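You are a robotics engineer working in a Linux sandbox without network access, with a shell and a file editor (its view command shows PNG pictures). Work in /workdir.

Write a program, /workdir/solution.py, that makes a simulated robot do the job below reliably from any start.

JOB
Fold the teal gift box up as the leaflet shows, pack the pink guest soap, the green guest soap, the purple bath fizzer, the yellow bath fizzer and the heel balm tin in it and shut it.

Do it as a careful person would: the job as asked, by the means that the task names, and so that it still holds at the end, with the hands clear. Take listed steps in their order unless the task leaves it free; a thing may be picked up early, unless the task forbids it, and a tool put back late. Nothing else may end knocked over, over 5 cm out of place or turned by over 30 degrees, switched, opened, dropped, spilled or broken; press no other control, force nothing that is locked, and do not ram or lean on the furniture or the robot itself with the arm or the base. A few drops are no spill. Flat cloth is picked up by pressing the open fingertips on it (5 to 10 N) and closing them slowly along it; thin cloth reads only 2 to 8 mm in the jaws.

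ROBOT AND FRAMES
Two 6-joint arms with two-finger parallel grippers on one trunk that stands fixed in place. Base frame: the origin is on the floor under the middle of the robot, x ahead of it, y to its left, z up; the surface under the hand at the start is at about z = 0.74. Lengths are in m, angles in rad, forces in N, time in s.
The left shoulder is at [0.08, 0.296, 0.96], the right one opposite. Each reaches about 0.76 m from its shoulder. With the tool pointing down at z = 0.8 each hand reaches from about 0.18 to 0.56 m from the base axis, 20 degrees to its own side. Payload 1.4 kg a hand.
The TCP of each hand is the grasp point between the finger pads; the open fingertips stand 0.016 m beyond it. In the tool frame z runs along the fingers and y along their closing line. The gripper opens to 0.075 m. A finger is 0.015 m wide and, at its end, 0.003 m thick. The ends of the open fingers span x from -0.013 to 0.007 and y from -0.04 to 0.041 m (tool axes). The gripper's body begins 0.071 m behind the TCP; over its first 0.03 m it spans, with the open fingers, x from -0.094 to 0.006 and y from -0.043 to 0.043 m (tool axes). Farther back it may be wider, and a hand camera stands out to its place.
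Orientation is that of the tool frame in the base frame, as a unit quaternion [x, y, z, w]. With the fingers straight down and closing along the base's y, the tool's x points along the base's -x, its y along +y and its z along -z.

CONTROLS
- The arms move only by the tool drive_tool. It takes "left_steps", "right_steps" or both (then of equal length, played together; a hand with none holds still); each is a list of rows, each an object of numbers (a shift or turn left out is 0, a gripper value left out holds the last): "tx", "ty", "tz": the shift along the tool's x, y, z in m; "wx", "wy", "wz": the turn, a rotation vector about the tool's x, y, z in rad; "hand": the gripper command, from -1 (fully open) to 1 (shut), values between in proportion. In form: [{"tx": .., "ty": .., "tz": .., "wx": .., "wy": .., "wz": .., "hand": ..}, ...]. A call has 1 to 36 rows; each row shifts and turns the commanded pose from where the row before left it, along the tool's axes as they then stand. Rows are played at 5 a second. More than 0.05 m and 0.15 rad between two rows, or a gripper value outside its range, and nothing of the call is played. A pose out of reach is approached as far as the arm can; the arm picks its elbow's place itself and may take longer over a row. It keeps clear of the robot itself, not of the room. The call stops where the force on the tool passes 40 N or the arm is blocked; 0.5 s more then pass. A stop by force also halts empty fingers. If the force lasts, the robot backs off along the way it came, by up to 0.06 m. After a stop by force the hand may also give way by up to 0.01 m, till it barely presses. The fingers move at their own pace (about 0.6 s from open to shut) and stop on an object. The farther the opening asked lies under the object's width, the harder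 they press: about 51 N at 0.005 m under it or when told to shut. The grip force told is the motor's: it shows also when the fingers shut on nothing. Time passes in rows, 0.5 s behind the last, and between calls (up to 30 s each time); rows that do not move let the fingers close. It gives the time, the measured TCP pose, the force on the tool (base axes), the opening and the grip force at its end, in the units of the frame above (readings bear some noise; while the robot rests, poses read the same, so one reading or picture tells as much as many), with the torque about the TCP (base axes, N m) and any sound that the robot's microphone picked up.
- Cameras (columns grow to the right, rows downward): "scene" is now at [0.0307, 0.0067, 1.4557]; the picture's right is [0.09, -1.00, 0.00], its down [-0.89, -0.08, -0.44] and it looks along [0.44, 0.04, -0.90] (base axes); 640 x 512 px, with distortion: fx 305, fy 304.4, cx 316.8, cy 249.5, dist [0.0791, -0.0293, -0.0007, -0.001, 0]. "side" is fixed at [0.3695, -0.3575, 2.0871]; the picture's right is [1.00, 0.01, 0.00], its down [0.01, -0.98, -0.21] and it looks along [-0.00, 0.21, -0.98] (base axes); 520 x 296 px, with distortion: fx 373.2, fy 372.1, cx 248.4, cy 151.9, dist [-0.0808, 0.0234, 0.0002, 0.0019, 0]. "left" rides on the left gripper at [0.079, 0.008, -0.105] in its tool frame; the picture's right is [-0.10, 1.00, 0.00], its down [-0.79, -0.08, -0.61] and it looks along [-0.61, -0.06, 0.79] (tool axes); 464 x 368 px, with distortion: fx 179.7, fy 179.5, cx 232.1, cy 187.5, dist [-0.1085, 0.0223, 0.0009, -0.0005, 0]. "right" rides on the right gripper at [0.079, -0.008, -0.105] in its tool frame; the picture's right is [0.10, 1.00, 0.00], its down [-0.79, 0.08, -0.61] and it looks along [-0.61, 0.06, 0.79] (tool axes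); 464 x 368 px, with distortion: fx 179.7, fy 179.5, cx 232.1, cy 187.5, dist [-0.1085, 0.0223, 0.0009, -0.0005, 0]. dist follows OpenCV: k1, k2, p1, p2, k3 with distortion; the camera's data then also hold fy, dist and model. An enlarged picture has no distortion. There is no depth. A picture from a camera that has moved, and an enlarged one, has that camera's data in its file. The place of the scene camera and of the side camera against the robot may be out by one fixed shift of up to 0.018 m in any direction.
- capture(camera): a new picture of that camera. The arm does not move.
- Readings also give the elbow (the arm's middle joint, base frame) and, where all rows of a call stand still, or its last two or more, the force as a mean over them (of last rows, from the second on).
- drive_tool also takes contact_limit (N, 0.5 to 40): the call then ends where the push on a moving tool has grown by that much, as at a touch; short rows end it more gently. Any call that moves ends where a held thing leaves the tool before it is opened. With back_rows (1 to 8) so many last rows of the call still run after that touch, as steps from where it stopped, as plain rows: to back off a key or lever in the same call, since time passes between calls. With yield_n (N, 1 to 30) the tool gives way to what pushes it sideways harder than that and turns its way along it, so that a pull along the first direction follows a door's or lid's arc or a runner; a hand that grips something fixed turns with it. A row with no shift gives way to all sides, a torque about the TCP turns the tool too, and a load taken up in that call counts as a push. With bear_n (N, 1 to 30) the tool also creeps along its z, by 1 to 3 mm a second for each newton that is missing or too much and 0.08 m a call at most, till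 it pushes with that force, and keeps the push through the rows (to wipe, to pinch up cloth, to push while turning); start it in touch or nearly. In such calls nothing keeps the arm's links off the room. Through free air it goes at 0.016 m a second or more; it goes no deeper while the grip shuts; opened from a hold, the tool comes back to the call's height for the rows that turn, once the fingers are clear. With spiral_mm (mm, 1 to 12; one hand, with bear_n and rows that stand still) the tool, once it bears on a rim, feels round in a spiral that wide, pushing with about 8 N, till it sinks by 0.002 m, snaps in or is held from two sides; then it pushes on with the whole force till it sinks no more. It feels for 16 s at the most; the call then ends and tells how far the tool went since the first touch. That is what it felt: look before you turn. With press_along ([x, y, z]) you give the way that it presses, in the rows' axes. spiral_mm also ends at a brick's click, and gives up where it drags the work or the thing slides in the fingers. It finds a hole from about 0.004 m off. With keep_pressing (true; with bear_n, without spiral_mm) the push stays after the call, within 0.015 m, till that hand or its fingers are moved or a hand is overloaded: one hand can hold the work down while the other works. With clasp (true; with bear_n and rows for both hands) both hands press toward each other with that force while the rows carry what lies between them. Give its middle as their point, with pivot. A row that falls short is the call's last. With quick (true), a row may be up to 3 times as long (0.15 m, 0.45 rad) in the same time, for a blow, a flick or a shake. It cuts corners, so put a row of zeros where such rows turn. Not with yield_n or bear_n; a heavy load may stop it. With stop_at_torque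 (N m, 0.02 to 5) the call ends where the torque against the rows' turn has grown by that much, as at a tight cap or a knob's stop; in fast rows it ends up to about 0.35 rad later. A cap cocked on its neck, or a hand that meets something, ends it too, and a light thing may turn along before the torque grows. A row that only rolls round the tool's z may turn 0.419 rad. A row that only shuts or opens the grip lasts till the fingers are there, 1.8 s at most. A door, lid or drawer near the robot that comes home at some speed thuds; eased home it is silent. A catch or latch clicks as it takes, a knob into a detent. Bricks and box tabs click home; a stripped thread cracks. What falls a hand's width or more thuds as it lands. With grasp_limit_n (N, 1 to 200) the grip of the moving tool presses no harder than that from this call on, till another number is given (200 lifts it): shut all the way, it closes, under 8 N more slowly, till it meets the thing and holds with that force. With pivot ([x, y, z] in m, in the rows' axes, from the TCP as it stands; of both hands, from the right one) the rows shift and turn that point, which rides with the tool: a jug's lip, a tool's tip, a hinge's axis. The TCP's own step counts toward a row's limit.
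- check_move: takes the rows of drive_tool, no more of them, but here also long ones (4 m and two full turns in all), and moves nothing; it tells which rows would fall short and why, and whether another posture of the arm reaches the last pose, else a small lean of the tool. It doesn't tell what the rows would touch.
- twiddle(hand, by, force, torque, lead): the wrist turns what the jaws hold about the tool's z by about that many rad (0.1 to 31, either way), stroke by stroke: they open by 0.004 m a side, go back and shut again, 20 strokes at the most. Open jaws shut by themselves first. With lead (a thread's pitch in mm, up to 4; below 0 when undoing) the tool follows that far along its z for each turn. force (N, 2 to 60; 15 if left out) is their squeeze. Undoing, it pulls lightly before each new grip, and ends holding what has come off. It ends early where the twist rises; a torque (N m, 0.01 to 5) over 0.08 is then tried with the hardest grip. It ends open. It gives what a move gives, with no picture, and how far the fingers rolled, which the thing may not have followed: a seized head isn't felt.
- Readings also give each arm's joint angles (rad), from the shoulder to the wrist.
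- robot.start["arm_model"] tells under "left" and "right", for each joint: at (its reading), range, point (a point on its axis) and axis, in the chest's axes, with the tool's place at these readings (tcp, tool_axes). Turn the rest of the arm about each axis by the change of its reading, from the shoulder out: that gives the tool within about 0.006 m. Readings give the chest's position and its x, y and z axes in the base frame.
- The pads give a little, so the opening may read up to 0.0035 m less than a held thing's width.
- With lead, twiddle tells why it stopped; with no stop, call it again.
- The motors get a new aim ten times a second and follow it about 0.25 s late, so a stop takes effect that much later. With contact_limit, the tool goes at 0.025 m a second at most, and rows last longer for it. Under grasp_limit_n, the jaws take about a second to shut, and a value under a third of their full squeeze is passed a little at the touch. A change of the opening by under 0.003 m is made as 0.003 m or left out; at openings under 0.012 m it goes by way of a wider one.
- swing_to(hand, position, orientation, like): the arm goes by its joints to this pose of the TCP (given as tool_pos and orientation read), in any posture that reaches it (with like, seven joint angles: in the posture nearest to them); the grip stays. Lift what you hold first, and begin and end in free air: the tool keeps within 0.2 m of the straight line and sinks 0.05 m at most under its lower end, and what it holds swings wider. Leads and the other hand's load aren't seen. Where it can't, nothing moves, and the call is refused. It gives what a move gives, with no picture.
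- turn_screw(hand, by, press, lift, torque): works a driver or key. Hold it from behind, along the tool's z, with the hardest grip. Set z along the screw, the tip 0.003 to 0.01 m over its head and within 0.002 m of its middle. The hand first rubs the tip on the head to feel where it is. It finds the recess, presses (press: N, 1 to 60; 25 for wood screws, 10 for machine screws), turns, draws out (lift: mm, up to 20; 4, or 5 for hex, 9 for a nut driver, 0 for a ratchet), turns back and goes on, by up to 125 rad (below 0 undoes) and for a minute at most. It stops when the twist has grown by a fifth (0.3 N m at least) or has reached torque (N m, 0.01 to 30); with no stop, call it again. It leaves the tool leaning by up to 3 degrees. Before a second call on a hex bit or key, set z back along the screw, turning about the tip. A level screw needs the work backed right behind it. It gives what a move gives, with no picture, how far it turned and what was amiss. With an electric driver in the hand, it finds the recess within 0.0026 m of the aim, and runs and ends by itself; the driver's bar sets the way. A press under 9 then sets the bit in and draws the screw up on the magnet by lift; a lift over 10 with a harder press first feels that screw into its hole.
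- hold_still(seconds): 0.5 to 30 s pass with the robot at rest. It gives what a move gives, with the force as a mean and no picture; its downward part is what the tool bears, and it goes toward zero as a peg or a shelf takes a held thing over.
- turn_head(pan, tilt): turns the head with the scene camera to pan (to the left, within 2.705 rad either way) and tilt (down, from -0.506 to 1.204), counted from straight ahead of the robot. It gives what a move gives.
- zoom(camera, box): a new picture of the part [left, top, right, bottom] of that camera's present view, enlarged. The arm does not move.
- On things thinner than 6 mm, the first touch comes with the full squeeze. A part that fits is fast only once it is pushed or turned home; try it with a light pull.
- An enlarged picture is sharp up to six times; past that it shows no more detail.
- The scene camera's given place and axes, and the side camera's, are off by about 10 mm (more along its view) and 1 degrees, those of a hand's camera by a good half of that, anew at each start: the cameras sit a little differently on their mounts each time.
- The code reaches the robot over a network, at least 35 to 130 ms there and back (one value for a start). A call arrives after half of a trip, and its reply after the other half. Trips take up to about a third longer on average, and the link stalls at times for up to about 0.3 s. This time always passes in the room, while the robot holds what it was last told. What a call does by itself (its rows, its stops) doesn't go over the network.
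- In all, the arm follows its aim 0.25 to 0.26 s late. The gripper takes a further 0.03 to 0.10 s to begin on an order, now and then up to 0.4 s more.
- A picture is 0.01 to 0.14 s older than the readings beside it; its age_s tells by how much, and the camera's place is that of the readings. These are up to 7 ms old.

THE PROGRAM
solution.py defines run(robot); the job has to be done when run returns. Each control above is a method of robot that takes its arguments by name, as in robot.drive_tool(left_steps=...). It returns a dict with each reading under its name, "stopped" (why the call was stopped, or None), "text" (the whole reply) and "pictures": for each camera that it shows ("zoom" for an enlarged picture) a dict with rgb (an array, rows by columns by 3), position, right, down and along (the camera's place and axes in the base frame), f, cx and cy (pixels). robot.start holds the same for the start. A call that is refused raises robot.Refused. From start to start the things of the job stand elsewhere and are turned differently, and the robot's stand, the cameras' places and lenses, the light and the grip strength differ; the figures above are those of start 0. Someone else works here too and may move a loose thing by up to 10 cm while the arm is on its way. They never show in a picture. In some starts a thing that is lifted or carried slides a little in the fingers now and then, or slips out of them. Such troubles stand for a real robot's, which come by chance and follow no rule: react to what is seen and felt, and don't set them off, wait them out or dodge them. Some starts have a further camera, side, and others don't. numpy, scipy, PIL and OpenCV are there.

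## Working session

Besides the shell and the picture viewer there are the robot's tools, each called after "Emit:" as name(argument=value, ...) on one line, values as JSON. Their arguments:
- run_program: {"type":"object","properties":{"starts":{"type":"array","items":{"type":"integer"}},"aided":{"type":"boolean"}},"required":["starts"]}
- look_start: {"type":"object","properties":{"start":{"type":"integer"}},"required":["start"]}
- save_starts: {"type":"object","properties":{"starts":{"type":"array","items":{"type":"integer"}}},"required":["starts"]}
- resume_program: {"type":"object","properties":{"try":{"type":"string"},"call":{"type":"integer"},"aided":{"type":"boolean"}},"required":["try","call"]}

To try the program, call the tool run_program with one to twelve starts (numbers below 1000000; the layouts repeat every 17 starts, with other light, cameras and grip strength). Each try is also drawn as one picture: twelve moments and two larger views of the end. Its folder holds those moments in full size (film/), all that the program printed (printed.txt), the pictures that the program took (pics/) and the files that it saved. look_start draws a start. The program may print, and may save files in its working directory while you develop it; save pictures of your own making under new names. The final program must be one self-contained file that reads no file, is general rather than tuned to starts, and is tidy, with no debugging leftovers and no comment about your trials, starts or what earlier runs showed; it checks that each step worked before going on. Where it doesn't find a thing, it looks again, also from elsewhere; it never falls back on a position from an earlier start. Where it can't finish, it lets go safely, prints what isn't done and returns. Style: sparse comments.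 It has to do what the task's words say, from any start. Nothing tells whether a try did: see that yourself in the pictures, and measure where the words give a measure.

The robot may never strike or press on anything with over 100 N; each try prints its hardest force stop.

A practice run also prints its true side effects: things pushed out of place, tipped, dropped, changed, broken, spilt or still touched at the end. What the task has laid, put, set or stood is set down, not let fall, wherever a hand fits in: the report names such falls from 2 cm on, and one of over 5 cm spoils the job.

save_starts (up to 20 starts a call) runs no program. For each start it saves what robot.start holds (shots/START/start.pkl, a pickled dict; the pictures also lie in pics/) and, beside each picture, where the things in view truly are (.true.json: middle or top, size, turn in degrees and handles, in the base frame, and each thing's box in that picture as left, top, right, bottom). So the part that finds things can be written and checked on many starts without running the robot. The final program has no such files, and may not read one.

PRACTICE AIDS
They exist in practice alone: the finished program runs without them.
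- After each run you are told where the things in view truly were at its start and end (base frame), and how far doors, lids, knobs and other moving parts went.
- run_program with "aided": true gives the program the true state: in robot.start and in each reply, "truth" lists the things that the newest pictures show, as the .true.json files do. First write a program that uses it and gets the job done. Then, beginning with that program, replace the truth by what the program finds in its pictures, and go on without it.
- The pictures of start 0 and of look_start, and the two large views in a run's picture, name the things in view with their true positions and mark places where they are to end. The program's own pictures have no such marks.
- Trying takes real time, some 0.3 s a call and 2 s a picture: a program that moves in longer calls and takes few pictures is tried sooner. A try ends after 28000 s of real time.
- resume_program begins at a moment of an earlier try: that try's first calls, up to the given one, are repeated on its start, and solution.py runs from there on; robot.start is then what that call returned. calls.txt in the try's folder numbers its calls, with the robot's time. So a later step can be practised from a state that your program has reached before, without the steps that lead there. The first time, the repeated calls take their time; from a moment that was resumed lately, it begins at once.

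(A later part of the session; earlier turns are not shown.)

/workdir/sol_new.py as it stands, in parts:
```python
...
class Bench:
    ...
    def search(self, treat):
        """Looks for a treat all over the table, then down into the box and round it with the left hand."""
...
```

```bash
cd /workdir; cat src/60_rig.py src/70_bench.py src/75_crease.py
```

```text
class At(NamedTuple):
    """A waypoint: the point between the fingertips, the hand's turn, the opening (None keeps it), the force to
    push with, and how far along the closing line that force acts."""
    point: np.ndarray
    turn: np.ndarray
    jaws: float = None
    push: np.ndarray = (0, 0, 0)
    finger: float = 0

    def shifted(self, by):
        return self._replace(point=np.add(self.point, by))

    def backed(self, distance):
        return self.shifted(-distance * self.turn[:, 2])


PARKED = {'left': At((300, 350, 200), tool(), 30), 'right': At((300, -580, 190), tool(camera=135), 30)}


class Rig:
    """The robot: both arms, driven through waypoints, and its cameras."""

    def __init__(self, robot):
        self.robot, self.reply = robot, robot.start
        self.arms = {hand: Arm(hand, robot.start) for hand in HANDS}
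        self.goals = {hand: At(arm.tip, arm.pose[1], 1000 * arm.width) for hand, arm in self.arms.items()}
        self.adrift = set()
        self.clicks = 0
        self.scene, self.scene_shift = None, np.zeros(6)
        self.balance = {camera: np.ones(3) for camera in HANDS + ('scene',)}

    def call(self, control, **arguments):
        reply = getattr(self.robot, control)(**arguments)
        self.clicks += str(reply.get('heard')).count('click')
        if 'left_tool_pos' in reply:
            self.reply = reply
            for arm in self.arms.values():
                arm.update(reply)
        return reply

    def wait(self, seconds):
        self.call('hold_still', seconds=seconds)

    def opening(self, hand):
        return 1000 * self.arms[hand].width

    def overview(self):
        self.scene = View(self.call('capture', camera='scene')['pictures']['scene'], self.balance['scene'])
        self.scene.shift(self.scene_shift)
        return self.scene

    def zoom(self, points, margin):
        """An enlarged scene picture of these points and so many mm round them."""
        self.scene.shift(self.scene_shift)
        uv = self.scene.project(np.vstack([points + np.r_[corner, 0] for corner in oblong(margin / 500)]))[0]
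        size = np.array(self.scene.rgb.shape[1::-1])
        half = min((np.ptp(uv, axis=0) / size).max(), 1) * size / 2
        middle = np.clip((uv.min(0) + uv.max(0)) / 2, half, size - half)
        reply = self.call('zoom', camera='scene', box=[int(v) for v in np.r_[middle - half, middle + half]])
        view = View(reply['pictures']['zoom'], self.balance['scene'])
        view.shift(self.scene_shift)
        return view

    def hand_view(self, hand):
        self.wait(0.5)
        view = View(self.call('capture', camera=hand)['pictures'][hand], self.balance[hand])
        self.arms[hand].place_camera(view)
        return view

    def balance_on_box(self, camera, view):
        """Takes a camera's colour cast out, going by the box's teal."""
        teal = view.rgb[is_teal(view.rgb)]
        if len(teal) > 2000:
            teal = np.median(teal, axis=0)
            self.balance[camera] = self.balance[camera] * (0.47, 1, 1) * teal[1] / teal

    def plan(self, hand, frame, way, pace, swing, ease):
        """The commanded pose and opening for each row."""
        arm, rows, q = self.arms[hand], [], self.arms[hand].q
        for at in way:
            old = self.goals[hand]
            new = self.goals[hand] = At(frame.world(at.point), frame.R @ at.turn,
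                                        old.jaws if at.jaws is None else at.jaws, frame.R @ at.push, at.finger)
            spin = rotvec(old.turn.T @ new.turn)
            changes = 1000 * (new.point - old.point) / pace, spin / swing, (new.push - old.push) / 3
            n = max(1, int(np.ceil(np.linalg.norm(changes, axis=1).max() - 1e-6)))
            for t in np.arange(1, n + 1) / n:
                point, _, jaws, push, finger = (np.add(a, t * np.subtract(b, a)) for a, b in zip(old, new))
                aim, q = arm.aim_tip(point, old.turn @ turn(t * spin), q, push, finger)
                rows.append((aim, jaws if ease and at.jaws is not None else at.jaws))
        return rows

    def go(self, frame, pace=30, swing=0.145, grip=None, ease=False, **ways):
        """Takes one hand or both through their waypoints, at pace mm and swing rad a row at most. The jaws get
        their new opening at once, or bit by bit with ease, and press with grip newtons at most."""
        plans = {hand: self.plan(hand, frame, way, pace, swing, ease) for hand, way in ways.items()}
        options = {} if grip is None else {'grasp_limit_n': grip}
        n, k, slips = max(map(len, plans.values())), 0, 0
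        while k < n:
            rows, reached = {hand + '_steps': [] for hand in plans}, []
            while k < n and len(reached) < 36:
                targets = {hand: plan[min(k, len(plan) - 1)] for hand, plan in plans.items()}
                steps = {hand: self.arms[hand].step_to(aim) for hand, (aim, _) in targets.items()}
                excess = max(1, *(np.linalg.norm(step.reshape(2, 3).T / (0.048, 0.148), axis=0).max()
                                  for step in steps.values()))
                for hand, (_, jaws) in targets.items():
                    rows[hand + '_steps'].append(self.arms[hand].row(steps[hand] / excess, jaws))
                k += int(excess == 1)
                reached.append(k)
            reply = self.call('drive_tool', **rows, **options)
            trouble = reply['stopped'] or ('hand out of reach' in reply['text'] and 'a pose is out of reach')
            if trouble:
                # A stop resets the command of both hands to about where they are.
                for hand, arm in self.arms.items():
                    plans.setdefault(hand, [(arm.aim, None)])
                    arm.aim = arm.read
                self.adrift = set(HANDS)
                row, slips = re.search(r'row (\d+)', reply['text']), slips + 1
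                near_enough = re.search(r'(at its end|this posture).*short by 0\.0[01]', reply['text'])
                if not (near_enough or 'left the tool' in trouble) or not row or slips > 12:
                    for hand, arm in self.arms.items():
                        self.goals[hand] = At(arm.tip, arm.pose[1], self.goals[hand].jaws)
                    raise Snag(trouble)
                k = min(reached[min(int(row[1]), len(reached)) - 1], n - 1)

    def settle(self, hand):
        """Brings a hand in free air onto its goal, against the friction in its joints."""
        arm = self.arms[hand]
        aim = arm.aim
        if hand in self.adrift:
            with suppress(self.robot.Refused):
                self.call('swing_to', hand=hand, position=aim[0].tolist(),
                          orientation=Rot.from_matrix(aim[1]).as_quat().tolist(),
                          like=list(self.reply[hand + '_joint angles']))
                self.adrift.discard(hand)
        q = arm.inverse(*aim, arm.q)[0]
        for _ in range(2):
            if np.linalg.norm(arm.tip - self.goals[hand].point) < 0.0015:
                return
            lag = np.clip(q - arm.inverse(*arm.read, arm.q)[0], -0.025, 0.025)
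            poses = [arm.forward(q + lag)[:2]] * 4 + [aim]
            self.call('drive_tool', **{hand + '_steps': [arm.row(arm.step_to(pose)) for pose in poses]})

    def servo(self, frame, hand, way, most=14, extra=(0, 0, 0), **options):
        """Like go, but what the hand falls short at one waypoint is made up for by pushing harder at the next."""
        arm = self.arms[hand]
        for at in way:
            push = np.add(at.push, extra)
            push = push * min(1, most / max(np.linalg.norm(push), 1e-9))
            self.go(frame, **{hand: [at._replace(push=push)]}, **options)
            (p, R), goal, finger = arm.pose, self.goals[hand], at.finger / 1000 * EY
            short = goal.point + goal.turn @ finger - p - R @ (TIP + finger)
            extra = push - at.push + 0.8 * frame.R.T @ np.linalg.solve(arm.compliance(TIP + finger), short)
        return extra

    def travel(self, frame, hand, at, height=90):
        """Up to a height that clears the work, across with the wrist turning through its middle, and down."""
        old = self.goals[hand]
        start, R = frame.local(old.point), frame.R.T @ old.turn
        above = [point + max(height - point[2], 0) * EZ for point in (start, np.array(at.point, float))]
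        way = [At(above[0], R), At(above[1], at.turn, at.jaws), at]
        if np.linalg.norm(rotvec(R.T @ at.turn)) > 2:
            way.insert(1, At((above[0] + above[1]) / 2, frame.R.T @ tool(0, 10), at.jaws))
        self.go(frame, grip=200, **{hand: way})

    def parked(self, hand):
        return np.linalg.norm(self.goals[hand].point - ROOM.world(PARKED[hand].point)) < 0.03

    def park(self, *hands, height=120):
        for hand in hands:
            if not self.parked(hand):
                self.travel(ROOM, hand, PARKED[hand], height)

    def let_go(self, *hands):
        """Stops pushing, opens the jaws a little and draws the fingers straight back."""
        for hand in hands:
            arm = self.arms[hand]
            here = At(ROOM.local(arm.tip), arm.pose[1], min(self.opening(hand) + 16, 75))
            rise = np.clip(170 - here.point[2], 0, 40) * EZ
            way = [here] * 4 + [here.backed(10).shifted(rise / 2), here.backed(25).shifted(rise)]
            if not self.parked(hand):
                with suppress(Snag):
                    self.go(ROOM, pace=12, grip=200, **{hand: way})


SIGHTS = {'right': [((370, -250, 130), tool(0, 0, 200)), ((310, -370, 70), tool(0, 25, 250)),
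                    ((440, -370, 70), tool(0, 0, 110)), ((420, -180, 70), tool(90, 20, 200)),
                    ((310, -170, 60), tool(0, 30, 270)), ((460, -200, 60), tool(0, 0, 270)),
                    ((380, -70, 70), tool(90, 30, 270)), ((400, -170, 70), tool(180, 10, 150))],
          'left': [((385, -70, 100), tool(-45, 20, 135)), ((310, -50, 70), tool(0, 25, 90)),
                   ((440, -60, 70), tool(-90, 30, 180)), ((370, -140, 70), tool(-60, 35, 200)),
                   ((395, 20, 70), tool(0, 0, 150)), ((345, -115, 70), tool(-50, 30, 60))]}


class Bench:
    """What is known of the table, and the looking that keeps it up to date."""

    def __init__(self, rig):
        self.rig = rig
        self.box, self.angles, self.loose = None, dict.fromkeys(PANELS, 0.0), {}
        self.tray, self.table, self.spots = None, None, {}
        self.origin = np.zeros(2)
        self.holding = set()

    def find_box(self):
        """Finds the flat blank and, by its known shape, corrects the scene camera's place and colours."""
        rig = self.rig
        rig.park(*HANDS)
        for pan, tilt in ((-0.2, 1.05), (-0.5, 0.95), (0.2, 0.95)):
            rig.call('turn_head', pan=pan, tilt=tilt)
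            self.box = spot_box(rig.overview(), self.angles)
            if self.box:
                rig.balance_on_box('scene', rig.scene)
                view = rig.zoom(self.corners(), 50)
                self.fit(view)
                if fit_camera(view, self.box) is not None:
                    rig.scene_shift = view.moved
                    return
        raise Stuck('the flat teal box is not in sight')

    def calibrate(self, hand):
        """Learns where the hand truly is from what its camera sees of its own fingers and of the flat blank."""
        rig, arm = self.rig, self.rig.arms[hand]
        for shift in ((0, 0, 0), (30, 0, 10), (-20, 20, 20)):
            box, misses, closeups, tips = self.box, [], [], None
            arm.forget()
            for i, (point, R) in enumerate(SIGHTS[hand]):
                rig.travel(ROOM, hand, At(point, R, 75 if i < 3 else 0).shifted(shift), 60)
                view = rig.hand_view(hand)
                rig.balance_on_box(hand, view)
                spread = fit_camera(view, box)
                if spread is not None:
                    spread += np.diag(np.repeat([0.0007, 0.003], 3)) ** 2
                    misses.append(np.linalg.norm(arm.learn(arm.camera_basis(view), view.moved, spread)[:3]))
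                if i < 3:
                    closeups.append(View(rig.call('zoom', camera=hand, box=[140, 115, 324, 235])['pictures']['zoom']))
                if i == 2 and (tips := fingertips(closeups)) is not None:
                    arm.learn_seat(closeups[-1], tips)
            offset = 1000 * arm.offset(arm.q)[0][:2]
            rig.park(hand)
            self.look()
            if tips is not None and len(misses) >= 4 and max(misses) < 0.009 and self.box.apart(box) < 3:
                self.origin += offset / len(HANDS)
                return
        raise Stuck(f'the {hand} hand cannot get its bearings on the box')

    def before_robot(self, x, y, yaw):
        """A frame at this place as the arms reckon it."""
        return Frame(*self.origin + (x, y), yaw)

    def corners(self):
        placed = fold(self.angles)
        return self.box.world(np.vstack([corners @ placed[name][0].T + placed[name][1] for name, corners, *_ in FACES]))

    def clearance(self):
        return self.box.local(self.corners())[:, 2].max() + 35

    def compare(self, view):
        return BoxFit(view, self.box, self.angles, self.loose, self.table.decoys(view) if self.table else 0)

    def fit(self, view, creases=(), doubt=np.inf):
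        fit = self.compare(view)
        fit.refine(16, 3)
        fit.refine(8, 3)
        if len(creases) > 1:
            fit.scan(creases[:2], 15)
        for blur in (4, 2):
            for name in creases:
                fit.scan([name], 3)
            fit.refine(blur)
        worst = max([4 * fit.doubt['x'], 4 * fit.doubt['y']] + [fit.doubt[name] for name in creases[:1]])
        if fit.misfit() > 0.02 or worst > doubt:
            return False
        self.box, self.angles = fit.state()
        return True

    def look(self, *ranges):
        """Finds the box anew, searching each crease named in ranges between two angles. Where that fails, the
        hands that hold nothing get out of the way for a wider look."""
        rig, creases = self.rig, [name for name, *_ in ranges]
        self.loose.update({name: bounds for name, *bounds in ranges})
        if self.fit(rig.zoom(self.corners(), 35), creases, 3):
            return
        rig.park(*(hand for hand in HANDS if hand not in self.holding), height=self.clearance())
        if self.fit(rig.zoom(self.corners(), 60), creases):
            return
        for self.box in (self.box, spot_box(rig.overview(), self.angles) or self.box):
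            if self.fit(rig.zoom(self.corners(), 100), creases + [name for name in self.loose if name not in creases]):
                return
        raise Stuck('the box cannot be made out')

    def find_treats(self):
        box, tray = self.box.at[:2], self.tray.at[:2]
        near, reach = (box + tray) / 2, np.linalg.norm(box - tray) / 2 + 100
        view = self.rig.zoom(ROOM.world([np.r_[near, 0]]), reach)
        self.spots = {treat: spot for treat in TREATS if self.credible(spot := find_treat(view, treat, near, reach))}

    def credible(self, spot):
        return spot and (spot.plain or self.table.bare(spot))

    def search(self, treat):
        """Looks for a treat all over the table, then down into the box and round it with the left hand."""
        rig = self.rig
        for near in np.array([(x, y) for y in (80, -180, 340, -440) for x in (330, 580)]):
            spot = find_treat(rig.zoom(ROOM.world([np.r_[near, 0]]), 170), treat, near, 140)
            if spot and self.table.bare(spot):
                return spot
        for near in (self.box.at[:2] + (0, 40), np.array([400, 60]), np.array([400, 220])):
            rig.travel(ROOM, 'left', At(np.r_[near, 130], tool(-30, 20, 150), 75), 130)
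            spot = find_treat(rig.hand_view('left'), treat, near, 130)
            rig.park('left')
            if self.credible(spot):
                return spot
        raise Stuck(f'the {treat.name} is not in sight')

    def find_tray(self, near):
        self.rig.park('left', height=95)
        for shift in ((0, 0), (0, -100), (0, 100), (100, 0), (-100, 0)):
            self.tray = find_tray(self.rig.zoom(ROOM.world([np.r_[near + shift, 0]]), 240), near + shift)
            if self.tray:
                return
        raise Stuck('the tray is not in sight')

    def go(self, **arguments):
        self.rig.go(self.box, **arguments)

    def tip(self, hand):
        return self.box.local(self.rig.arms[hand].tip)

    def approach(self, hand, at, gap=60, height=None):
        """Brings a hand along its fingers to a waypoint in free air, after a glance that the box is still there."""
        rig, hover = self.rig, at.backed(gap)
        rig.park(*set(HANDS) - self.holding - {hand}, height=max(self.clearance(), 95) if hand == 'left' else 95)
        rig.travel(self.box, hand, hover, height or self.clearance())
        if self.compare(rig.zoom(self.corners(), 35)).misfit() > 0.02:
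            self.look()
            rig.travel(self.box, hand, hover, height or self.clearance())
        if gap:
            self.go(**{hand: [at.backed(15), at]})
        rig.settle(hand)

    def release(self):
        self.rig.let_go(*sorted(HANDS, key=lambda hand: hand in self.holding))
        self.holding = set()

    def persist(self, trouble, done, attempt, *ranges, tries=4):
        """Repeats an attempt, and a look at what came of it, till the thing is done."""
        for _ in range(tries):
            if done():
                return
            try:
                attempt()
            except Snag:
                self.release()
                self.rig.park('left', height=95)
            self.look(*ranges)
        if trouble and not done():
            raise Stuck(trouble)


class Crease(NamedTuple):
    """A panel that the right hand bends up from the table: a point of its crease, the bearing and length of the
    panel from there, the bearing of the hand's camera, how far it may be bent, and how far the hand can roll and
    lean back."""
    name: str
    hinge: tuple
    bearing: float
    length: float
    camera: float
    furthest: float = 163
    roll: float = 55
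    back: float = -10

    def along(self, angle):
        return np.array([cos(self.bearing) * cos(angle), sin(self.bearing) * cos(angle), sin(angle)])

    def hand(self, roll):
        return tool(self.bearing, roll, self.camera)

    def astride(self, roll, span, jaws, inside, press=0, share=0, pull=0):
        """One finger pressing on the card so far inside the crease, the other a span away with a share of the load."""
        R, across = self.hand(roll), span * self.along(roll)
        foot = np.r_[self.hinge, 4 + 2.5 * sin(max(roll, 0))] - inside * self.along(0)
        return At(foot + across / 2, R, jaws, -press * EZ - pull * self.along(0), (share - 1) * R[:, 1] @ across / 2)

    def pinch(self, angle, radius, jaws, press=0):
        """The fingers on both faces of the panel."""
        return At(np.r_[self.hinge, 1.5] + radius * self.along(angle), self.hand(angle - 90), jaws, -press * EZ)


FAR_SIDE = Crease('far side', (91.5, -20), 0, 51.4, 270)
NEAR_SIDE = Crease('near side', (-91.5, -40), 180, 51.4, 270, 155, 48, -12)
FAR_WING = Crease('far wing', (87.3, -225), 0, 42.9, 90)
NEAR_WING = Crease('near wing', (-87.3, -225), 180, 42.9, 90, 163, 44, -12)
FLAP = Crease('flap', (-35, -285.5), -90, 45.5, 180, 103)
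INNER = Crease('inner', (0, 139.4), 90, 49, 180, 50, 46)
PACKING_PLACE = 395, -85, 0


class Creaser(Bench):
    """Bends panels up with one hand. The card springs back by a third or more, so each bend goes well beyond."""

    def fold_up(self, crease, least, wanted=0):
        name, span, wedged_from = crease.name, (crease.name, -3, 108), 0

        def stroke():
            nonlocal wedged_from
            angle = self.angles[name]
            if angle < np.clip(wedged_from + 2, 9, 18):
                wedged_from = 0
                self.lift(crease)
            elif angle < 47 + crease.back:
                wedged_from = angle
                self.wedge(crease)
            else:
                self.bend_over(crease)

        self.persist(f'the {name} does not stay up', lambda: self.angles[name] >= least, stroke, span, tries=12)
        self.persist(None, lambda: self.angles[name] >= wanted, stroke, span, tries=1)

    def most_roll(self, most, waypoint):
        arm = self.rig.arms['right']
        return next((roll for roll in np.arange(most, 20, -2) if arm.reaches(self.box, waypoint(roll))), min(most, 20))

    def lift(self, crease):
        """Grips the flat panel between its edge and the groove of its crease, and rolls the hand."""
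        at, wide, held = crease.astride, crease.length + 6, crease.length - 3
        most = self.most_roll(crease.roll, lambda roll: at(roll, held, 0, -3, 20, pull=4))
        self.approach('right', at(-4, wide, wide, 1).backed(12))
        self.go(right=[at(-4, wide, wide, 1)] + [at(-4, wide, wide, 1, 20, 0.7)] * 2, pace=3)
        self.go(right=[at(-4, held + 2, 0, -1, 20, 0.7)] * 4 + [at(-3, held + 1, 0, -2, 20, 0.3, 4)], grip=18)
        self.go(right=[at(roll, held, 0, -3, 20, pull=4) for roll in np.r_[0:18:7j, 23:most:6j, [most] * 6]])
        self.go(right=[at(0.56 * most, held, None, -3, 20), at(0.46 * most, held, wide, -3, 10),
                       at(0.4 * most, held, wide, -3).backed(5), at(0, wide, wide, 0).backed(15),
                       at(0, wide, wide, 0).backed(70)])

    def wedge(self, crease):
        """The same for a panel that is part way up: its edge catches on the outer finger's pad."""
        at, wide = crease.astride, crease.length * cos(self.angles[crease.name]) + 14
        self.approach('right', at(0, wide, wide + 4, 6).backed(12))
        self.go(right=[at(0, wide, wide, 6, press) for press in (0, 1.5, 3, 4)], pace=3)
        self.go(right=[at(0, wide - 14, 0, -1, 4)] * 8, grip=10)
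        held = min(self.rig.opening('right'), wide)
        caught = np.degrees(np.arccos(min(held / crease.length, 1)))
        held = held if held > 10 else wide - 16
        most = self.most_roll(min(crease.roll, crease.furthest - caught), lambda roll: at(roll, held, 0, 0, 18))
        self.angles[crease.name] = max(self.angles[crease.name], 0.6 * (caught + most - 20))
        self.go(right=[at(0, held, 0, -2, 11)] + [at(roll, held, 0, 0, 18) for roll in np.r_[5:most:9j, [most] * 8]])
        self.go(right=[at(0.62 * most, held, None, 0, 18), at(0.52 * most, held, None, 0, 9),
                       at(0.42 * most, held, wide, 0).backed(5), at(0, held, wide, 0).backed(15),
                       at(0, held, wide, 0).backed(70)])

    def bend_over(self, crease):
        """Pinches the panel near its edge, turns it in as far as the hand can lean, and pries it down the rest."""
        angle, radius = self.angles[crease.name], crease.length - 15
        slant = 15 * abs(cos(angle - crease.back))

        def pry(to, press, roll):
            sunk = 7.5 * sin(to - 90 - roll) * crease.along(180 + roll)
            return crease.pinch(to, radius, 0, press)._replace(turn=crease.hand(roll)).shifted(sunk)

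        most = self.most_roll(min(crease.furthest - 90, 45), lambda roll: pry(120 + roll, 21, roll))
        leaning, furthest = 90 + most, min(crease.furthest, 123 + most)
        around = At(crease.pinch(angle, radius, 0).point + slant / 2 * crease.along(crease.back),
                    crease.hand(crease.back), slant + 19)
        self.approach('right', around.backed(20)._replace(turn=crease.hand(-5)), 40)
        self.go(right=[around] * 2, pace=10)
        self.go(right=[around._replace(jaws=0)] + [crease.pinch(90 + crease.back, radius, 0)] * 5, pace=6, grip=22)
        if self.rig.opening('right') < 1:
            self.angles[crease.name] = 0
            raise Snag('the panel is not in the jaws')
        self.go(right=[crease.pinch(to, radius, 0, np.interp(to, (90, 125), (1, 9)))
                       for to in np.r_[90:leaning:7j, leaning]])
        way_back = []
        if furthest > leaning:
            way = [pry(to, press, most) for to, press in np.linspace((leaning + 4, 12), (furthest, 21), 4)]
            self.go(right=way + way[-1:] * 2)
            way_back = [pry((leaning + furthest) / 2, 8, most), pry(leaning, 3, most)]
        self.rig.wait(4)
        free = min(98, leaning - 23)
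        self.go(right=way_back + [crease.pinch(to, radius, 0) for to in np.linspace(min(leaning, 127), free, 5)]
                + [crease.pinch(free, radius, 30)] * 3 + [crease.pinch(free, radius + 50, 30)])

    def flatten(self, crease):
        """Folds a standing panel right over with the outer finger while the inner one holds the card down."""
        def at(roll, span, press=0, share=0):
            return crease.astride(roll, span, span, crease.length + 4, press, share)

        self.approach('right', crease.astride(0, 75, 75, 25).backed(12))
        self.go(right=[at(8, 75).backed(8)])
        self.rig.settle('right')
        self.go(right=[at(8, 75), at(8, 75, 22)], pace=5)
        for roll, span, share in ((28, 60, 0.1), (35, 45, 0.3), (33, 32, 0.6),
                                  (25, 22, 0.8), (12, 17, 0.8), (4, 17, 0.8)):
            self.go(right=[at(roll, span, 22, share)], pace=3, swing=0.08, ease=True)
        self.rig.wait(4)
        self.go(right=[at(20, 30, 15, 0.6), at(25, 50, 11, 0.3), at(15, 72)], pace=5, ease=True)
        self.go(right=[at(15, 72).backed(80)])

    def carry(self, place):
        """Slides the box to a place by a side wall that is up."""
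        def slide():
            walls = [wall for wall in (FAR_SIDE, NEAR_SIDE) if self.angles[wall.name] > 45]
            wall = walls[-int(self.box.at[0] - self.origin[0] > 410)]
            held, free = wall.pinch(85, 25, 0), wall.pinch(85, 25, 30 + max(80 - self.angles[wall.name], 0))
            self.approach('right', free.backed(35), 30)
            self.go(right=[free] + [held] * 6, grip=25)
            self.box = place
            self.go(right=[held] * 2 + [free] * 3 + [free.backed(65)], pace=12, swing=0.06)

        self.persist('the box does not come along', lambda: self.box.apart(place) < 22, slide)
```

```bash
cd /workdir; cat sp.sh; for r in 122_start341 122_start1049; do echo == $r; ls runs/$r; tail -45 runs/$r/trace.txt | cut -c1-260; done
```

```text
grep -E "SPOTS|GRASP|DROP|stopped|search|MARK|GAVE" runs/$1/trace.txt | grep -v "search zoom" | sed -E 's/^ +//; s/ \((left|right) hand\).*(passed|left the|blocked).*/ \2/' | cut -c1-170 | uniq
== 122_start341
calls.txt
film
film.png
log.pkl
mark_173.pkl
mark_61.pkl
mark_68.pkl
pics
printed.txt
solution.py
trace.txt
#187 turn_ear  r 73,42,36 e=-1,0,-2 F=-1,1,6 w=2.2/43 [329,-225,0 t0] ffe=149 
#188 turn_ear hold_still   
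#189 turn_ear  r 55,80,89 e=-0,0,-0 F=-4,-2,0 w=30.2/0 [328,-226,0 t0] ffe=86 
#190 look zoom   
   fit 322,-235,1 moved[ 2.1 -6.8  3.4] err[-1.   0.7  0.3] mis=0.001 d=0.4 ns82 fs83 inner22 ffe87
#191 approach  r -106,111,86 e=-1,0,1 F=0,1,0 w=44.3/0  
#192 approach zoom    glance=0.008
#193 turn_ear  r -104,112,70 e=-17,2,33 F=-1,-3,2 w=44.3/0  right hand out of reach, approached as far as the arm can: row 1 (row 1: the arm would meet the robot's body; short by 0.008 m and 0.0 rad)
#194 release  r -107,108,131 e=1,-4,-4 F=-1,-1,-2 w=60.1/0  
#195 look zoom   
   fit 322,-234,0 moved[ 0.5  0.9 -0.3] err[-0.5  1.6  0. ] mis=0.006 d=0.8 ns82 fs83 inner22? ffe87? nfe0/-9?
#196 look  r -25,-346,190 e=1,-1,0 F=-1,1,-1 w=30.2/0  
#197 look zoom   
   fit 322,-236,1 moved[ 0.3 -0.5 -0.1] err[-0.7  0.2  0.2] mis=0.001 d=0.3 ns82 fs83 inner21 ffe87 nfe-8
#198 approach  r -108,108,85 e=1,-2,0 F=-0,-0,1 w=44.3/0  
#199 approach zoom    glance=0.007
#200 approach swing_to r -110,109,85 e=-1,-1,-0 F=-0,-1,0 w=44.3/0  
#201 turn_ear  r -108,110,79 e=-16,-0,42 F=0,1,2 w=44.3/0  right hand out of reach, approached as far as the arm can: row 1 (row 1: the arm would meet the robot's body; short by 0.018 m and 0.0 rad)
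#202 release  r -113,109,141 e=-1,-1,-3 F=1,-1,-2 w=60.1/0  
#203 look zoom   
   fit 322,-234,0 moved[ 0.3  1.4 -0.2] err[-0.5  1.6 -0. ] mis=0.007 d=0.7 ns82 fs81/84 inner21? ffe87? nfe-8?
#204 look  r -23,-343,192 e=2,1,2 F=-1,2,-1 w=30.2/0  
#205 look zoom   
   fit 323,-236,1 moved[ 0.6 -0.3  0.1] err[-0.2 -0.1  0.3] mis=0.001 d=0.4 ns82 fs82 inner20 ffe86 nfe-8
#206 approach  r -112,110,84 e=-2,-0,-0 F=-0,-1,2 w=44.3/0  
#207 approach zoom    glance=0.002
#208 approach swing_to r -111,109,84 e=-1,-1,-0 F=-1,-1,-0 w=44.3/0  
#209 turn_ear  r -109,111,80 e=-18,1,43 F=-1,-0,1 w=44.3/0  right hand out of reach, approached as far as the arm can: row 1 (row 1: the arm would meet the robot's body; short by 0.019 m and 0.0 rad)
#210 release  r -114,109,141 e=-1,-2,-4 F=0,-3,-2 w=60.1/0  
#211 look zoom   
   fit 323,-234,0 moved[ 0.1  2.  -0.4] err[-0.1  1.9 -0.2] mis=0.008 d=0.7 ns81 fs81/84 inner20? ffe86? nfe-8?
#212 look  r -24,-344,192 e=3,0,2 F=-1,2,-1 w=30.2/0  
#213 look zoom   
   fit 322,-236,1 moved[-0.7  0.4 -0.1] err[-0.8  0.2  0.2] mis=0.001 d=0.3 ns82 fs83 inner21 ffe87 nfe-8
#214 approach  r -109,109,84 e=-0,-1,-0 F=-0,-1,0 w=44.3/0  
#215 approach zoom    glance=0.007
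#216 approach swing_to r -110,109,84 e=-1,-1,-1 F=-1,-1,0 w=44.3/0  
#217 turn_ear  r -109,111,78 e=-17,1,42 F=-0,-1,-0 w=44.3/0  right hand out of reach, approached as far as the arm can: row 1 (row 1: the arm would meet the robot's body; short by 0.017 m and 0.0 rad)
#218 release  r -112,109,139 e=-0,-3,-4 F=-1,-3,-2 w=60.1/0  
#219 look zoom   
   fit 322,-233,0 moved[ 0.5  2.3 -0.4] err[-0.3  2.6 -0.2] mis=0.006 d=0.7 ns81 fs80/84 inner21? ffe87? nfe-8?
#220 look  r -24,-344,191 e=2,0,1 F=-3,3,-0 w=30.2/0  
#221 look zoom   
   fit 322,-236,1 moved[ 0.4 -0.1  0. ] err[-0.4  0.1  0.2] mis=0.001 d=0.4 ns82 fs84 inner21 ffe86 nfe-8
GAVE UP Stuck('the near front ear does not stay in')
== 122_start1049
calls.txt
film
film.png
log.pkl
mark_178.pkl
mark_61.pkl
mark_68.pkl
pics
printed.txt
solution.py
trace.txt
#187 lift  r -1,166,71 e=-1,-1,-3 F=0,-0,-2 w=54.4/0 [361,-199,-5 t0] inner=20 top=-0 
#188 look zoom   
   fit 375,-185,-4 moved[ 0.3  0.2 -0. ] err[0.2 0.1 0. ] mis=0.000 d=0.5 ns81 fs83 inner17/20
#189 approach  r 105,122,89 e=0,2,4 F=-1,-0,1 w=44.4/0  
#190 approach zoom    glance=0.000
#191 approach  r 103,120,85 e=-1,0,-0 F=-2,-1,0 w=44.4/0  
#192 turn_ear  r 83,118,34 e=-2,-1,-3 F=2,1,-0 w=2.2/44 [361,-202,-3 t0] ffe=10 
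#193 turn_ear  r 73,41,36 e=-1,-1,-2 F=-3,-0,8 w=2.2/44 [361,-204,-3 t0] ffe=150 fs=86 
#194 turn_ear hold_still   
#195 turn_ear  r 54,80,91 e=-1,-0,2 F=-1,-0,-2 w=30.0/0 [360,-206,-2 t0] ffe=87 fs=84 
#196 look zoom   
   fit 374,-192,-1 moved[-0.6 -6.3  2.5] err[ 0.1  0.9 -0.5] mis=0.000 d=0.5 ns80 fs84 inner20 ffe85
#197 approach  r -109,111,86 e=-1,1,1 F=1,0,0 w=44.0/0  
#198 approach zoom    glance=0.000
#199 turn_ear  r -87,109,39 e=1,-1,2 F=-1,-0,-0 w=2.2/48 [358,-210,-4 t0] nfe=10 ns=85 
#200 turn_ear  r -77,56,39 e=2,5,1 F=1,1,8 w=2.2/49 [227,-227,-72 t5] nfe=82 ns=92 
#201 turn_ear hold_still  [226,-227,-72 t5]  
#202 turn_ear  r -68,80,88 e=-2,1,-1 F=-1,-2,-1 w=30.0/0 [224,-157,-112 t98] inner=14 nfe=38 heard: thud
#203 look zoom  [209,-159,-123 t98]  
   fit 40,-470,-31 moved[-328.2 -284.6  -29.6] err[-189.1 -316.3   90.9] mis=0.000 d=8.7 ns80/92? fs84? inner18/14? ffe85? nfe0/38?
#204 look  r -67,-390,191 e=-1,0,1 F=-5,4,-2 w=30.0/0 [2,-350,91 t0]  heard: thud
#205 look zoom   
   fit 78,-373,-14 moved[-292.8 -187.3  -13. ] err[  57.5  -29.6 -106.5] mis=0.000 d=9.8 ns80/92? fs84? inner16? ffe85? nfe0/38?
#206 approach  r 87,-24,143 e=194,-134,58 F=-0,0,1 w=44.0/0  right hand out of reach, approached as far as the arm can: row 10 (row 10: the arm would meet the robot's body; short by 0.007 m and 0.035 rad) | stopped in row 11 (right
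#207 release  r 84,-21,193 e=-1,2,-2 F=-0,-0,-1 w=59.9/0  
#208 look zoom   
   fit 90,-393,-9 moved[ 17.2 -16.5   5.1] err[  69.6  -50.  -101.4] mis=0.000 d=8.5 ns80/92? fs78/84? inner10/14? ffe85? nfe0/38?
#209 look  r 266,-145,190 e=-0,1,0 F=-1,1,-0 w=30.0/0  
#210 look zoom   
   fit 79,-378,-15 moved[ 2.8 -4.6 -0.4] err[  59.   -34.8 -106.9] mis=0.000 d=10.0 ns80/92? fs79/84? inner19/14? ffe85? nfe0/38?
#211 approach  r 82,-16,143 e=189,-126,58 F=-2,0,-1 w=44.0/0  right hand out of reach, approached as far as the arm can: row 10 (row 10: the arm would meet the robot's body; short by 0.005 m and 0.017 rad) | stopped in row 11 (right
#212 release  r 79,-14,193 e=-1,0,-2 F=1,0,-1 w=59.9/0  
#213 look zoom   
   fit 95,-393,-8 moved[ 18.8 -10.5   6.1] err[  74.2  -50.  -100.8] mis=0.000 d=8.0 ns80/92? fs84? inner19/14? ffe89/86? nfe0/38?
#214 look  r 264,-140,189 e=0,0,-1 F=-1,1,-1 w=30.0/0  
#215 look zoom   
   fit 92,-390,-10 moved[15.1 -7.9  4.3] err[  71.3  -46.5 -102.6] mis=0.000 d=7.6 ns80/92? fs77/84? inner19/14? ffe79/86? nfe0/38?
#216 approach  r 69,-22,144 e=177,-133,59 F=-1,-1,-0 w=44.0/0  right hand out of reach, approached as far as the arm can: row 10 (row 10: the arm would meet the robot's body; short by 0.011 m and 0.052 rad) | stopped in row 10 (right
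#217 release  r 67,-20,193 e=-1,1,-2 F=-0,-0,-1 w=59.9/0  
#218 look zoom   
   fit 91,-407,-10 moved[  1.8 -17.7   0.5] err[  69.5  -64.1 -102.1] mis=0.000 d=6.3 ns80/92? fs73/84? inner20/14? ffe92/86? nfe0/38?
#219 look  r 239,-151,188 e=0,-0,-2 F=-0,0,1 w=30.0/0  
#220 look zoom   
   fit 84,-390,-12 moved[-8.3 -1.7 -2.2] err[  62.8  -46.5 -104.7] mis=0.000 d=8.5 ns80/92? fs72/84? inner14? ffe83/86? nfe0/38?
GAVE UP Stuck('the near front ear does not stay in')
```

```bash
cd /workdir; grep -n -E "^#(16[5-9]|17[0-9]|18[0-9])|MARK|fit" runs/122_start341/trace.txt | sed -n '/#16[5-9]/,/#189/p' | cut -c1-240; cat mp.py | head -30
```

```text
195:#165 approach  r 101,-20,57 e=-0,-0,0 F=-1,-0,-2 w=19.4/0  
196:#166 bend_over  r 99,-19,39 e=2,1,1 F=-2,1,-1 w=19.4/0  
197:#167 bend_over  r 98,-19,39 e=1,1,2 F=-1,-0,1 w=2.2/22 [327,-216,-4 t0] fs=80 
198:#168 bend_over  r 69,-19,32 e=-0,1,2 F=-1,1,8 w=2.2/23 [327,-217,-4 t0] fs=128 
199:#169 bend_over  r 58,-19,20 e=4,1,8 F=-3,-0,27 w=4.7/25 fbe=-10 ffe=-10 fs=141 
200:#170 bend_over hold_still  fbe=-13 ffe=-12 
201:#171 bend_over  r 79,-23,85 e=-1,-3,-2 F=2,1,-2 w=29.5/0 [327,-218,-4 t0] fbe=-6 ffe=-6 fs=84 
202:#172 look zoom   
203:   fit 321,-228,-3 moved[ 1.  -2.8  0.4] err[-0.9 -0.1  0.7] mis=0.001 d=0.3 ns81 fs81/84
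204:#173  hold_still   
205:MARK 3 173 t 298.6
206:#174 approach  r 2,171,76 e=2,-0,2 F=1,0,2 w=54.4/0  
207:#175 approach zoom    glance=0.001
208:#176 approach  r 2,167,17 e=2,0,3 F=-2,-1,1 w=54.4/0  
209:#177 approach  r 0,166,14 e=0,-1,0 F=2,2,0 w=54.4/0  
210:#178 lift  r 2,168,4 e=2,2,2 F=-0,-0,19 w=54.4/0  
211:#179 lift  r 0,168,4 e=0,3,1 F=2,8,18 w=45.4/16 [327,-216,-4 t0]  
212:#180 lift  r -1,157,23 e=-1,-1,1 F=1,5,22 w=44.3/16 inner=45 fs=81 top=3 
213:#181 lift  r -1,166,71 e=-1,-1,-3 F=3,1,-2 w=55.4/0 [327,-218,-4 t0] inner=20 top=-0 
214:#182 look zoom   
215:   fit 320,-228,-3 moved[-0.8 -0.3  0.2] err[-1.7 -0.4  0.9] mis=0.001 d=0.4 ns81 fs80 inner20
216:#183 approach  r 110,122,88 e=1,2,3 F=3,2,-1 w=44.3/0  
217:#184 approach zoom    glance=0.001
218:#185 approach  r 109,121,86 e=0,0,1 F=-2,-2,0 w=44.3/0  
219:#186 turn_ear  r 84,117,36 e=-1,-2,-1 F=2,2,-1 w=2.2/42 [329,-223,-1 t0] ffe=9 fs=86 
220:#187 turn_ear  r 73,42,36 e=-1,0,-2 F=-1,1,6 w=2.2/43 [329,-225,0 t0] ffe=149 
221:#188 turn_ear hold_still   
222:#189 turn_ear  r 55,80,89 e=-0,0,-0 F=-4,-2,0 w=30.2/0 [328,-226,0 t0] ffe=86 
# mp.py RUN call... : mosaic of the pictures taken at these calls of calls.txt
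import sys,glob
from PIL import Image, ImageDraw
r=sys.argv[1]
calls=[int(l.split()[0]) for l in open(f'runs/{r}/calls.txt') if l.split()[-1] in('zoom','capture')]
pics=sorted(p for p in glob.glob(f'runs/{r}/pics/*.png') if '/000_' not in p)
assert len(calls)==len(pics),(len(calls),len(pics))
M=dict(zip(calls,pics))
ns=[]
for a in sys.argv[2:]:
    if '-' in a: lo,hi=map(int,a.split('-')); ns+=[c for c in calls if lo<=c<=hi]
    else: ns.append(int(a))
c=3 if len(ns)<=9 else 4 if len(ns)<=16 else 5; w=1500//c; h=w*4//5
W=Image.new('RGB',(w*c,h*((len(ns)+c-1)//c)))
for i,n in enumerate(ns):
    im=Image.open(M[n]).convert('RGB').resize((w,h)); ImageDraw.Draw(im).text((5,5),str(n),fill='red'); W.paste(im,(i%c*w,i//c*h))
W.save('/tmp/m.png')
```

```bash
cd /workdir; grep -h -E "turn_ear" runs/119_start341/trace.txt | cut -c1-200 | head -30; ls runs/ | wc -l; ls runs/*/trace.txt | wc -l
```

```text
#178 turn_ear  r 83,116,35 e=-3,-3,-2 F=0,1,1 w=2.2/54 [345,-226,-2 t0] ffe=9 fs=86 
#179 turn_ear  r 72,42,36 e=-2,0,-2 F=0,1,5 w=2.2/54 [345,-228,-1 t0] ffe=148 
#180 turn_ear hold_still   
#181 turn_ear  r 56,80,91 e=0,0,2 F=-4,-0,-1 w=30.2/0 [344,-229,-1 t0] ffe=86 fs=84 
#185 turn_ear  r -88,110,38 e=-0,-0,1 F=-1,0,-1 w=2.2/50 [342,-233,-3 t0] nfe=9 ns=85 
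#186 turn_ear  r -78,49,39 e=1,-1,2 F=4,-1,10 w=2.2/50 [341,-235,-4 t0] nfe=148 
#187 turn_ear hold_still   
#188 turn_ear  r -67,78,87 e=-1,-2,-1 F=1,0,-1 w=30.2/0 [340,-235,-4 t0] nfe=86 
#193 turn_ear  r 85,-119,36 e=-1,0,-1 F=1,0,-0 w=2.2/49 [344,-230,-7 t0] fbe=9 fs=86 
#194 turn_ear  r 72,-42,36 e=-2,-1,-2 F=1,-1,6 w=2.2/49 [344,-229,-8 t0] fbe=148 ns=84 
#195 turn_ear hold_still   
#196 turn_ear  r 54,-80,90 e=-2,-0,1 F=-5,1,-0 w=30.2/0 fbe=86 fs=84 
#201 turn_ear  r -88,-111,37 e=-1,-1,0 F=-1,-0,-0 w=2.2/51 [339,-223,-4 t0] nbe=8 ns=85 
#202 turn_ear  r -82,-51,36 e=-3,-1,-1 F=1,-3,5 w=2.2/51 [336,-220,-4 t0] nbe=147 ns=87 
#203 turn_ear hold_still   
#204 turn_ear  r -67,-81,89 e=-2,-1,0 F=1,-1,-2 w=30.2/0 [336,-221,-4 t0] nbe=85 ns=84 
261
122
```

```bash
cd /workdir; cat > ear_stat.py <<'E'
import glob,re,sys
for f in sorted(glob.glob('runs/*/trace.txt')):
    run=f.split('/')[1]
    if int(run[:3])<85: continue
    L=open(f).read().split('\n')
    out=[];pend=False
    for l in L:
        if ' turn_ear' in l: pend=True
        elif pend and l.strip().startswith('fit'):
            m=re.search(r'fit (-?\d+),(-?\d+),(-?\d+) moved\[\s*(\S+)\s+(\S+)\s+(\S+?)\s*\]',l)
            if m: out.append('%s:%+.0f'%(m[1],float(m[6])))
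            pend=False
    if out: print(run,' '.join(out))
E
python ear_stat.py; python mp.py 122_start1049 196 198 203
```

```text
090_start1 373:+3 369:-2 378:-4 372:+3
090_start3 401:+2 396:-1 399:-3 389:+4
091_start12 413:+2 407:-1 416:-5 413:+4
091_start13 393:+3 383:-3 387:-4 381:+3
091_start16 417:+3 410:-2 415:-4 408:+3
091_start20 389:+2 385:-2 388:-4 384:+3
091_start6 375:+2 371:-2 376:-4 370:+4
091_start9 413:+5 407:-2 410:-3 406:+3
092_start10 360:+3 356:-1 363:-4 358:+2
092_start12 406:+2 401:-2 409:-6 400:+5
092_start5 367:+3 363:-2 375:-4 375:+2
092_start7 381:+2 379:-1 387:-5 384:+3
092_start8 380:+5 373:-3 385:-5 379:+2
092_start9 414:+6 410:-2 421:-8 416:+3
094_start18 395:+3 393:-2 402:-5 396:+3
094_start23 360:+2 350:+8 342:+2 342:-0
094_start26 377:+3 372:-2 381:-2 376:+3
094_start30 374:+2 371:-2 379:-5 376:+3
094_start31 393:+2 389:-2 401:-6 396:+3
094_start32 365:+2 361:-1 365:-2 361:+2
094_start33 365:+2 360:-1 366:-2 357:+5
094_start37 358:+4 352:-2 358:-5 351:+4
097_start23 376:+3 374:-1 381:-4 379:+2
099_start19 386:+7 385:-3 398:-5 397:+2
099_start22 393:+7 394:-4 404:-4 406:+2
099_start24 389:+2 387:-1 387:-3 380:+5
099_start25 371:+3 368:-2 371:-3 367:+2
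099_start27 379:+6 376:-2 383:-7 379:+4
099_start29 389:+3 386:-1 387:-3 384:+2
099_start35 375:+2 372:-2 375:-3 371:+3
099_start40 381:+2 379:-1 381:-4 377:+3
099_start43 380:+3 379:-1 384:-3 381:+4
099_start54 375:+4 372:-2 374:-3 370:+2
101_start208 380:+3 375:-3 376:-3 372:+1
101_start213 393:+3 389:-2 390:-2 386:+2
101_start216 376:+3 372:-2 372:-2 366:+3
104_start310 374:+3 372:-2 382:-6 380:+4
104_start311 371:+6 370:-2 381:-4 379:+4
104_start314 361:+2 359:-2 362:-3 358:+3
104_start317 385:+7 393:+2 394:-2 398:-2 396:+2
104_start318 398:+4 396:-1 401:-5 398:+2
104_start319 408:+3 404:-2 409:-4 405:+3
104_start320 376:+3 374:-1 382:-5 378:+2
104_start321 356:+3 352:-2 361:-6 358:+2
104_start322 387:+3 386:-2 390:-4 386:+3
104_start323 401:+3 398:-2 401:-4 394:+4
104_start324 354:+3 351:-2 353:-4 352:+2
105_start311 382:+7 381:-2 390:-4 384:+4
105_start325 380:+4 377:-2 385:-4 378:+6
105_start326 380:+3 375:-2 375:-4 370:+2
105_start329 371:+2 366:-3 367:-3 359:+5
105_start330 371:+2 368:-2 377:-6 375:+3
105_start332 401:+4 400:-1 403:-2 400:+3
105_start333 377:+3 374:-3 376:-4 370:+3
105_start335 363:+2 361:-2 363:-3 361:+2
105_start336 389:+3 388:-2 389:-2 388:+3
105_start339 400:+2 398:-2 401:-3 398:+3
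105_start341 377:+3 378:-2 383:-4 379:+3
105_start349 403:+5 398:-3 399:-4 394:+2
108_start1013 393:+7 391:-3 395:-6 392:+4
108_start208 384:+3 380:-2 384:-3 381:+3
108_start216 396:+3 392:-1 396:-3 391:+4
108_start311 372:+3 370:-2 381:-4 379:+2
108_start325 389:+6 386:-2 395:-4 393:+2
108_start326 377:+3 374:-2 375:-3 370:+2
108_start335 374:+3 370:-2 376:-5 374:+3
108_start336 392:+4 386:-3 385:-2 383:+2
108_start349 399:+4 397:-1 400:-3 395:+3
108_start351 376:+3 373:-3 377:-3 374:+2
108_start352 398:+3 394:-2 401:-6 399:+3
108_start354 385:+4 381:-2 386:-4 382:+3
114_start1033 366:+3 362:-1 366:-4 359:+3
114_start1037 388:+4 380:-2 389:-7 380:+7
114_start1039 381:+5 378:-2 389:-5 384:+4
119_start311 377:+6 378:-2 391:-6 388:+6
119_start325 349:+4 347:-2 350:-4 344:+4
119_start326 377:+4 374:-2 377:-4 371:+2
119_start329 370:+2 367:-1 369:-3 361:+4
119_start330 375:+2 372:-2 375:-3 375:+1
119_start333 379:+3 377:-1 384:-6 380:+2
119_start335 366:+3 365:-1 366:-3 363:+2
119_start336 387:+3 384:-2 386:-2 383:+3
119_start339 402:+4 396:-3 397:-4 392:+2
119_start341 338:+4 334:-4 338:-4 330:+4
122_start1010 391:+3 388:-2 393:-4 390:+3
122_start1013 378:+3 376:-2 379:-4 374:+3
122_start1033 371:+3 369:-2 373:-4 369:+2
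122_start1049 374:+2 40:-30
122_start326 376:+3 374:-2 374:-3 366:+4
122_start339 395:+3 390:-2 389:-3 383:+4
122_start341 322:+3 322:-0 322:-0 323:-0 322:-0
122_start349 391:+3 387:-1 393:-6 385:+4
```

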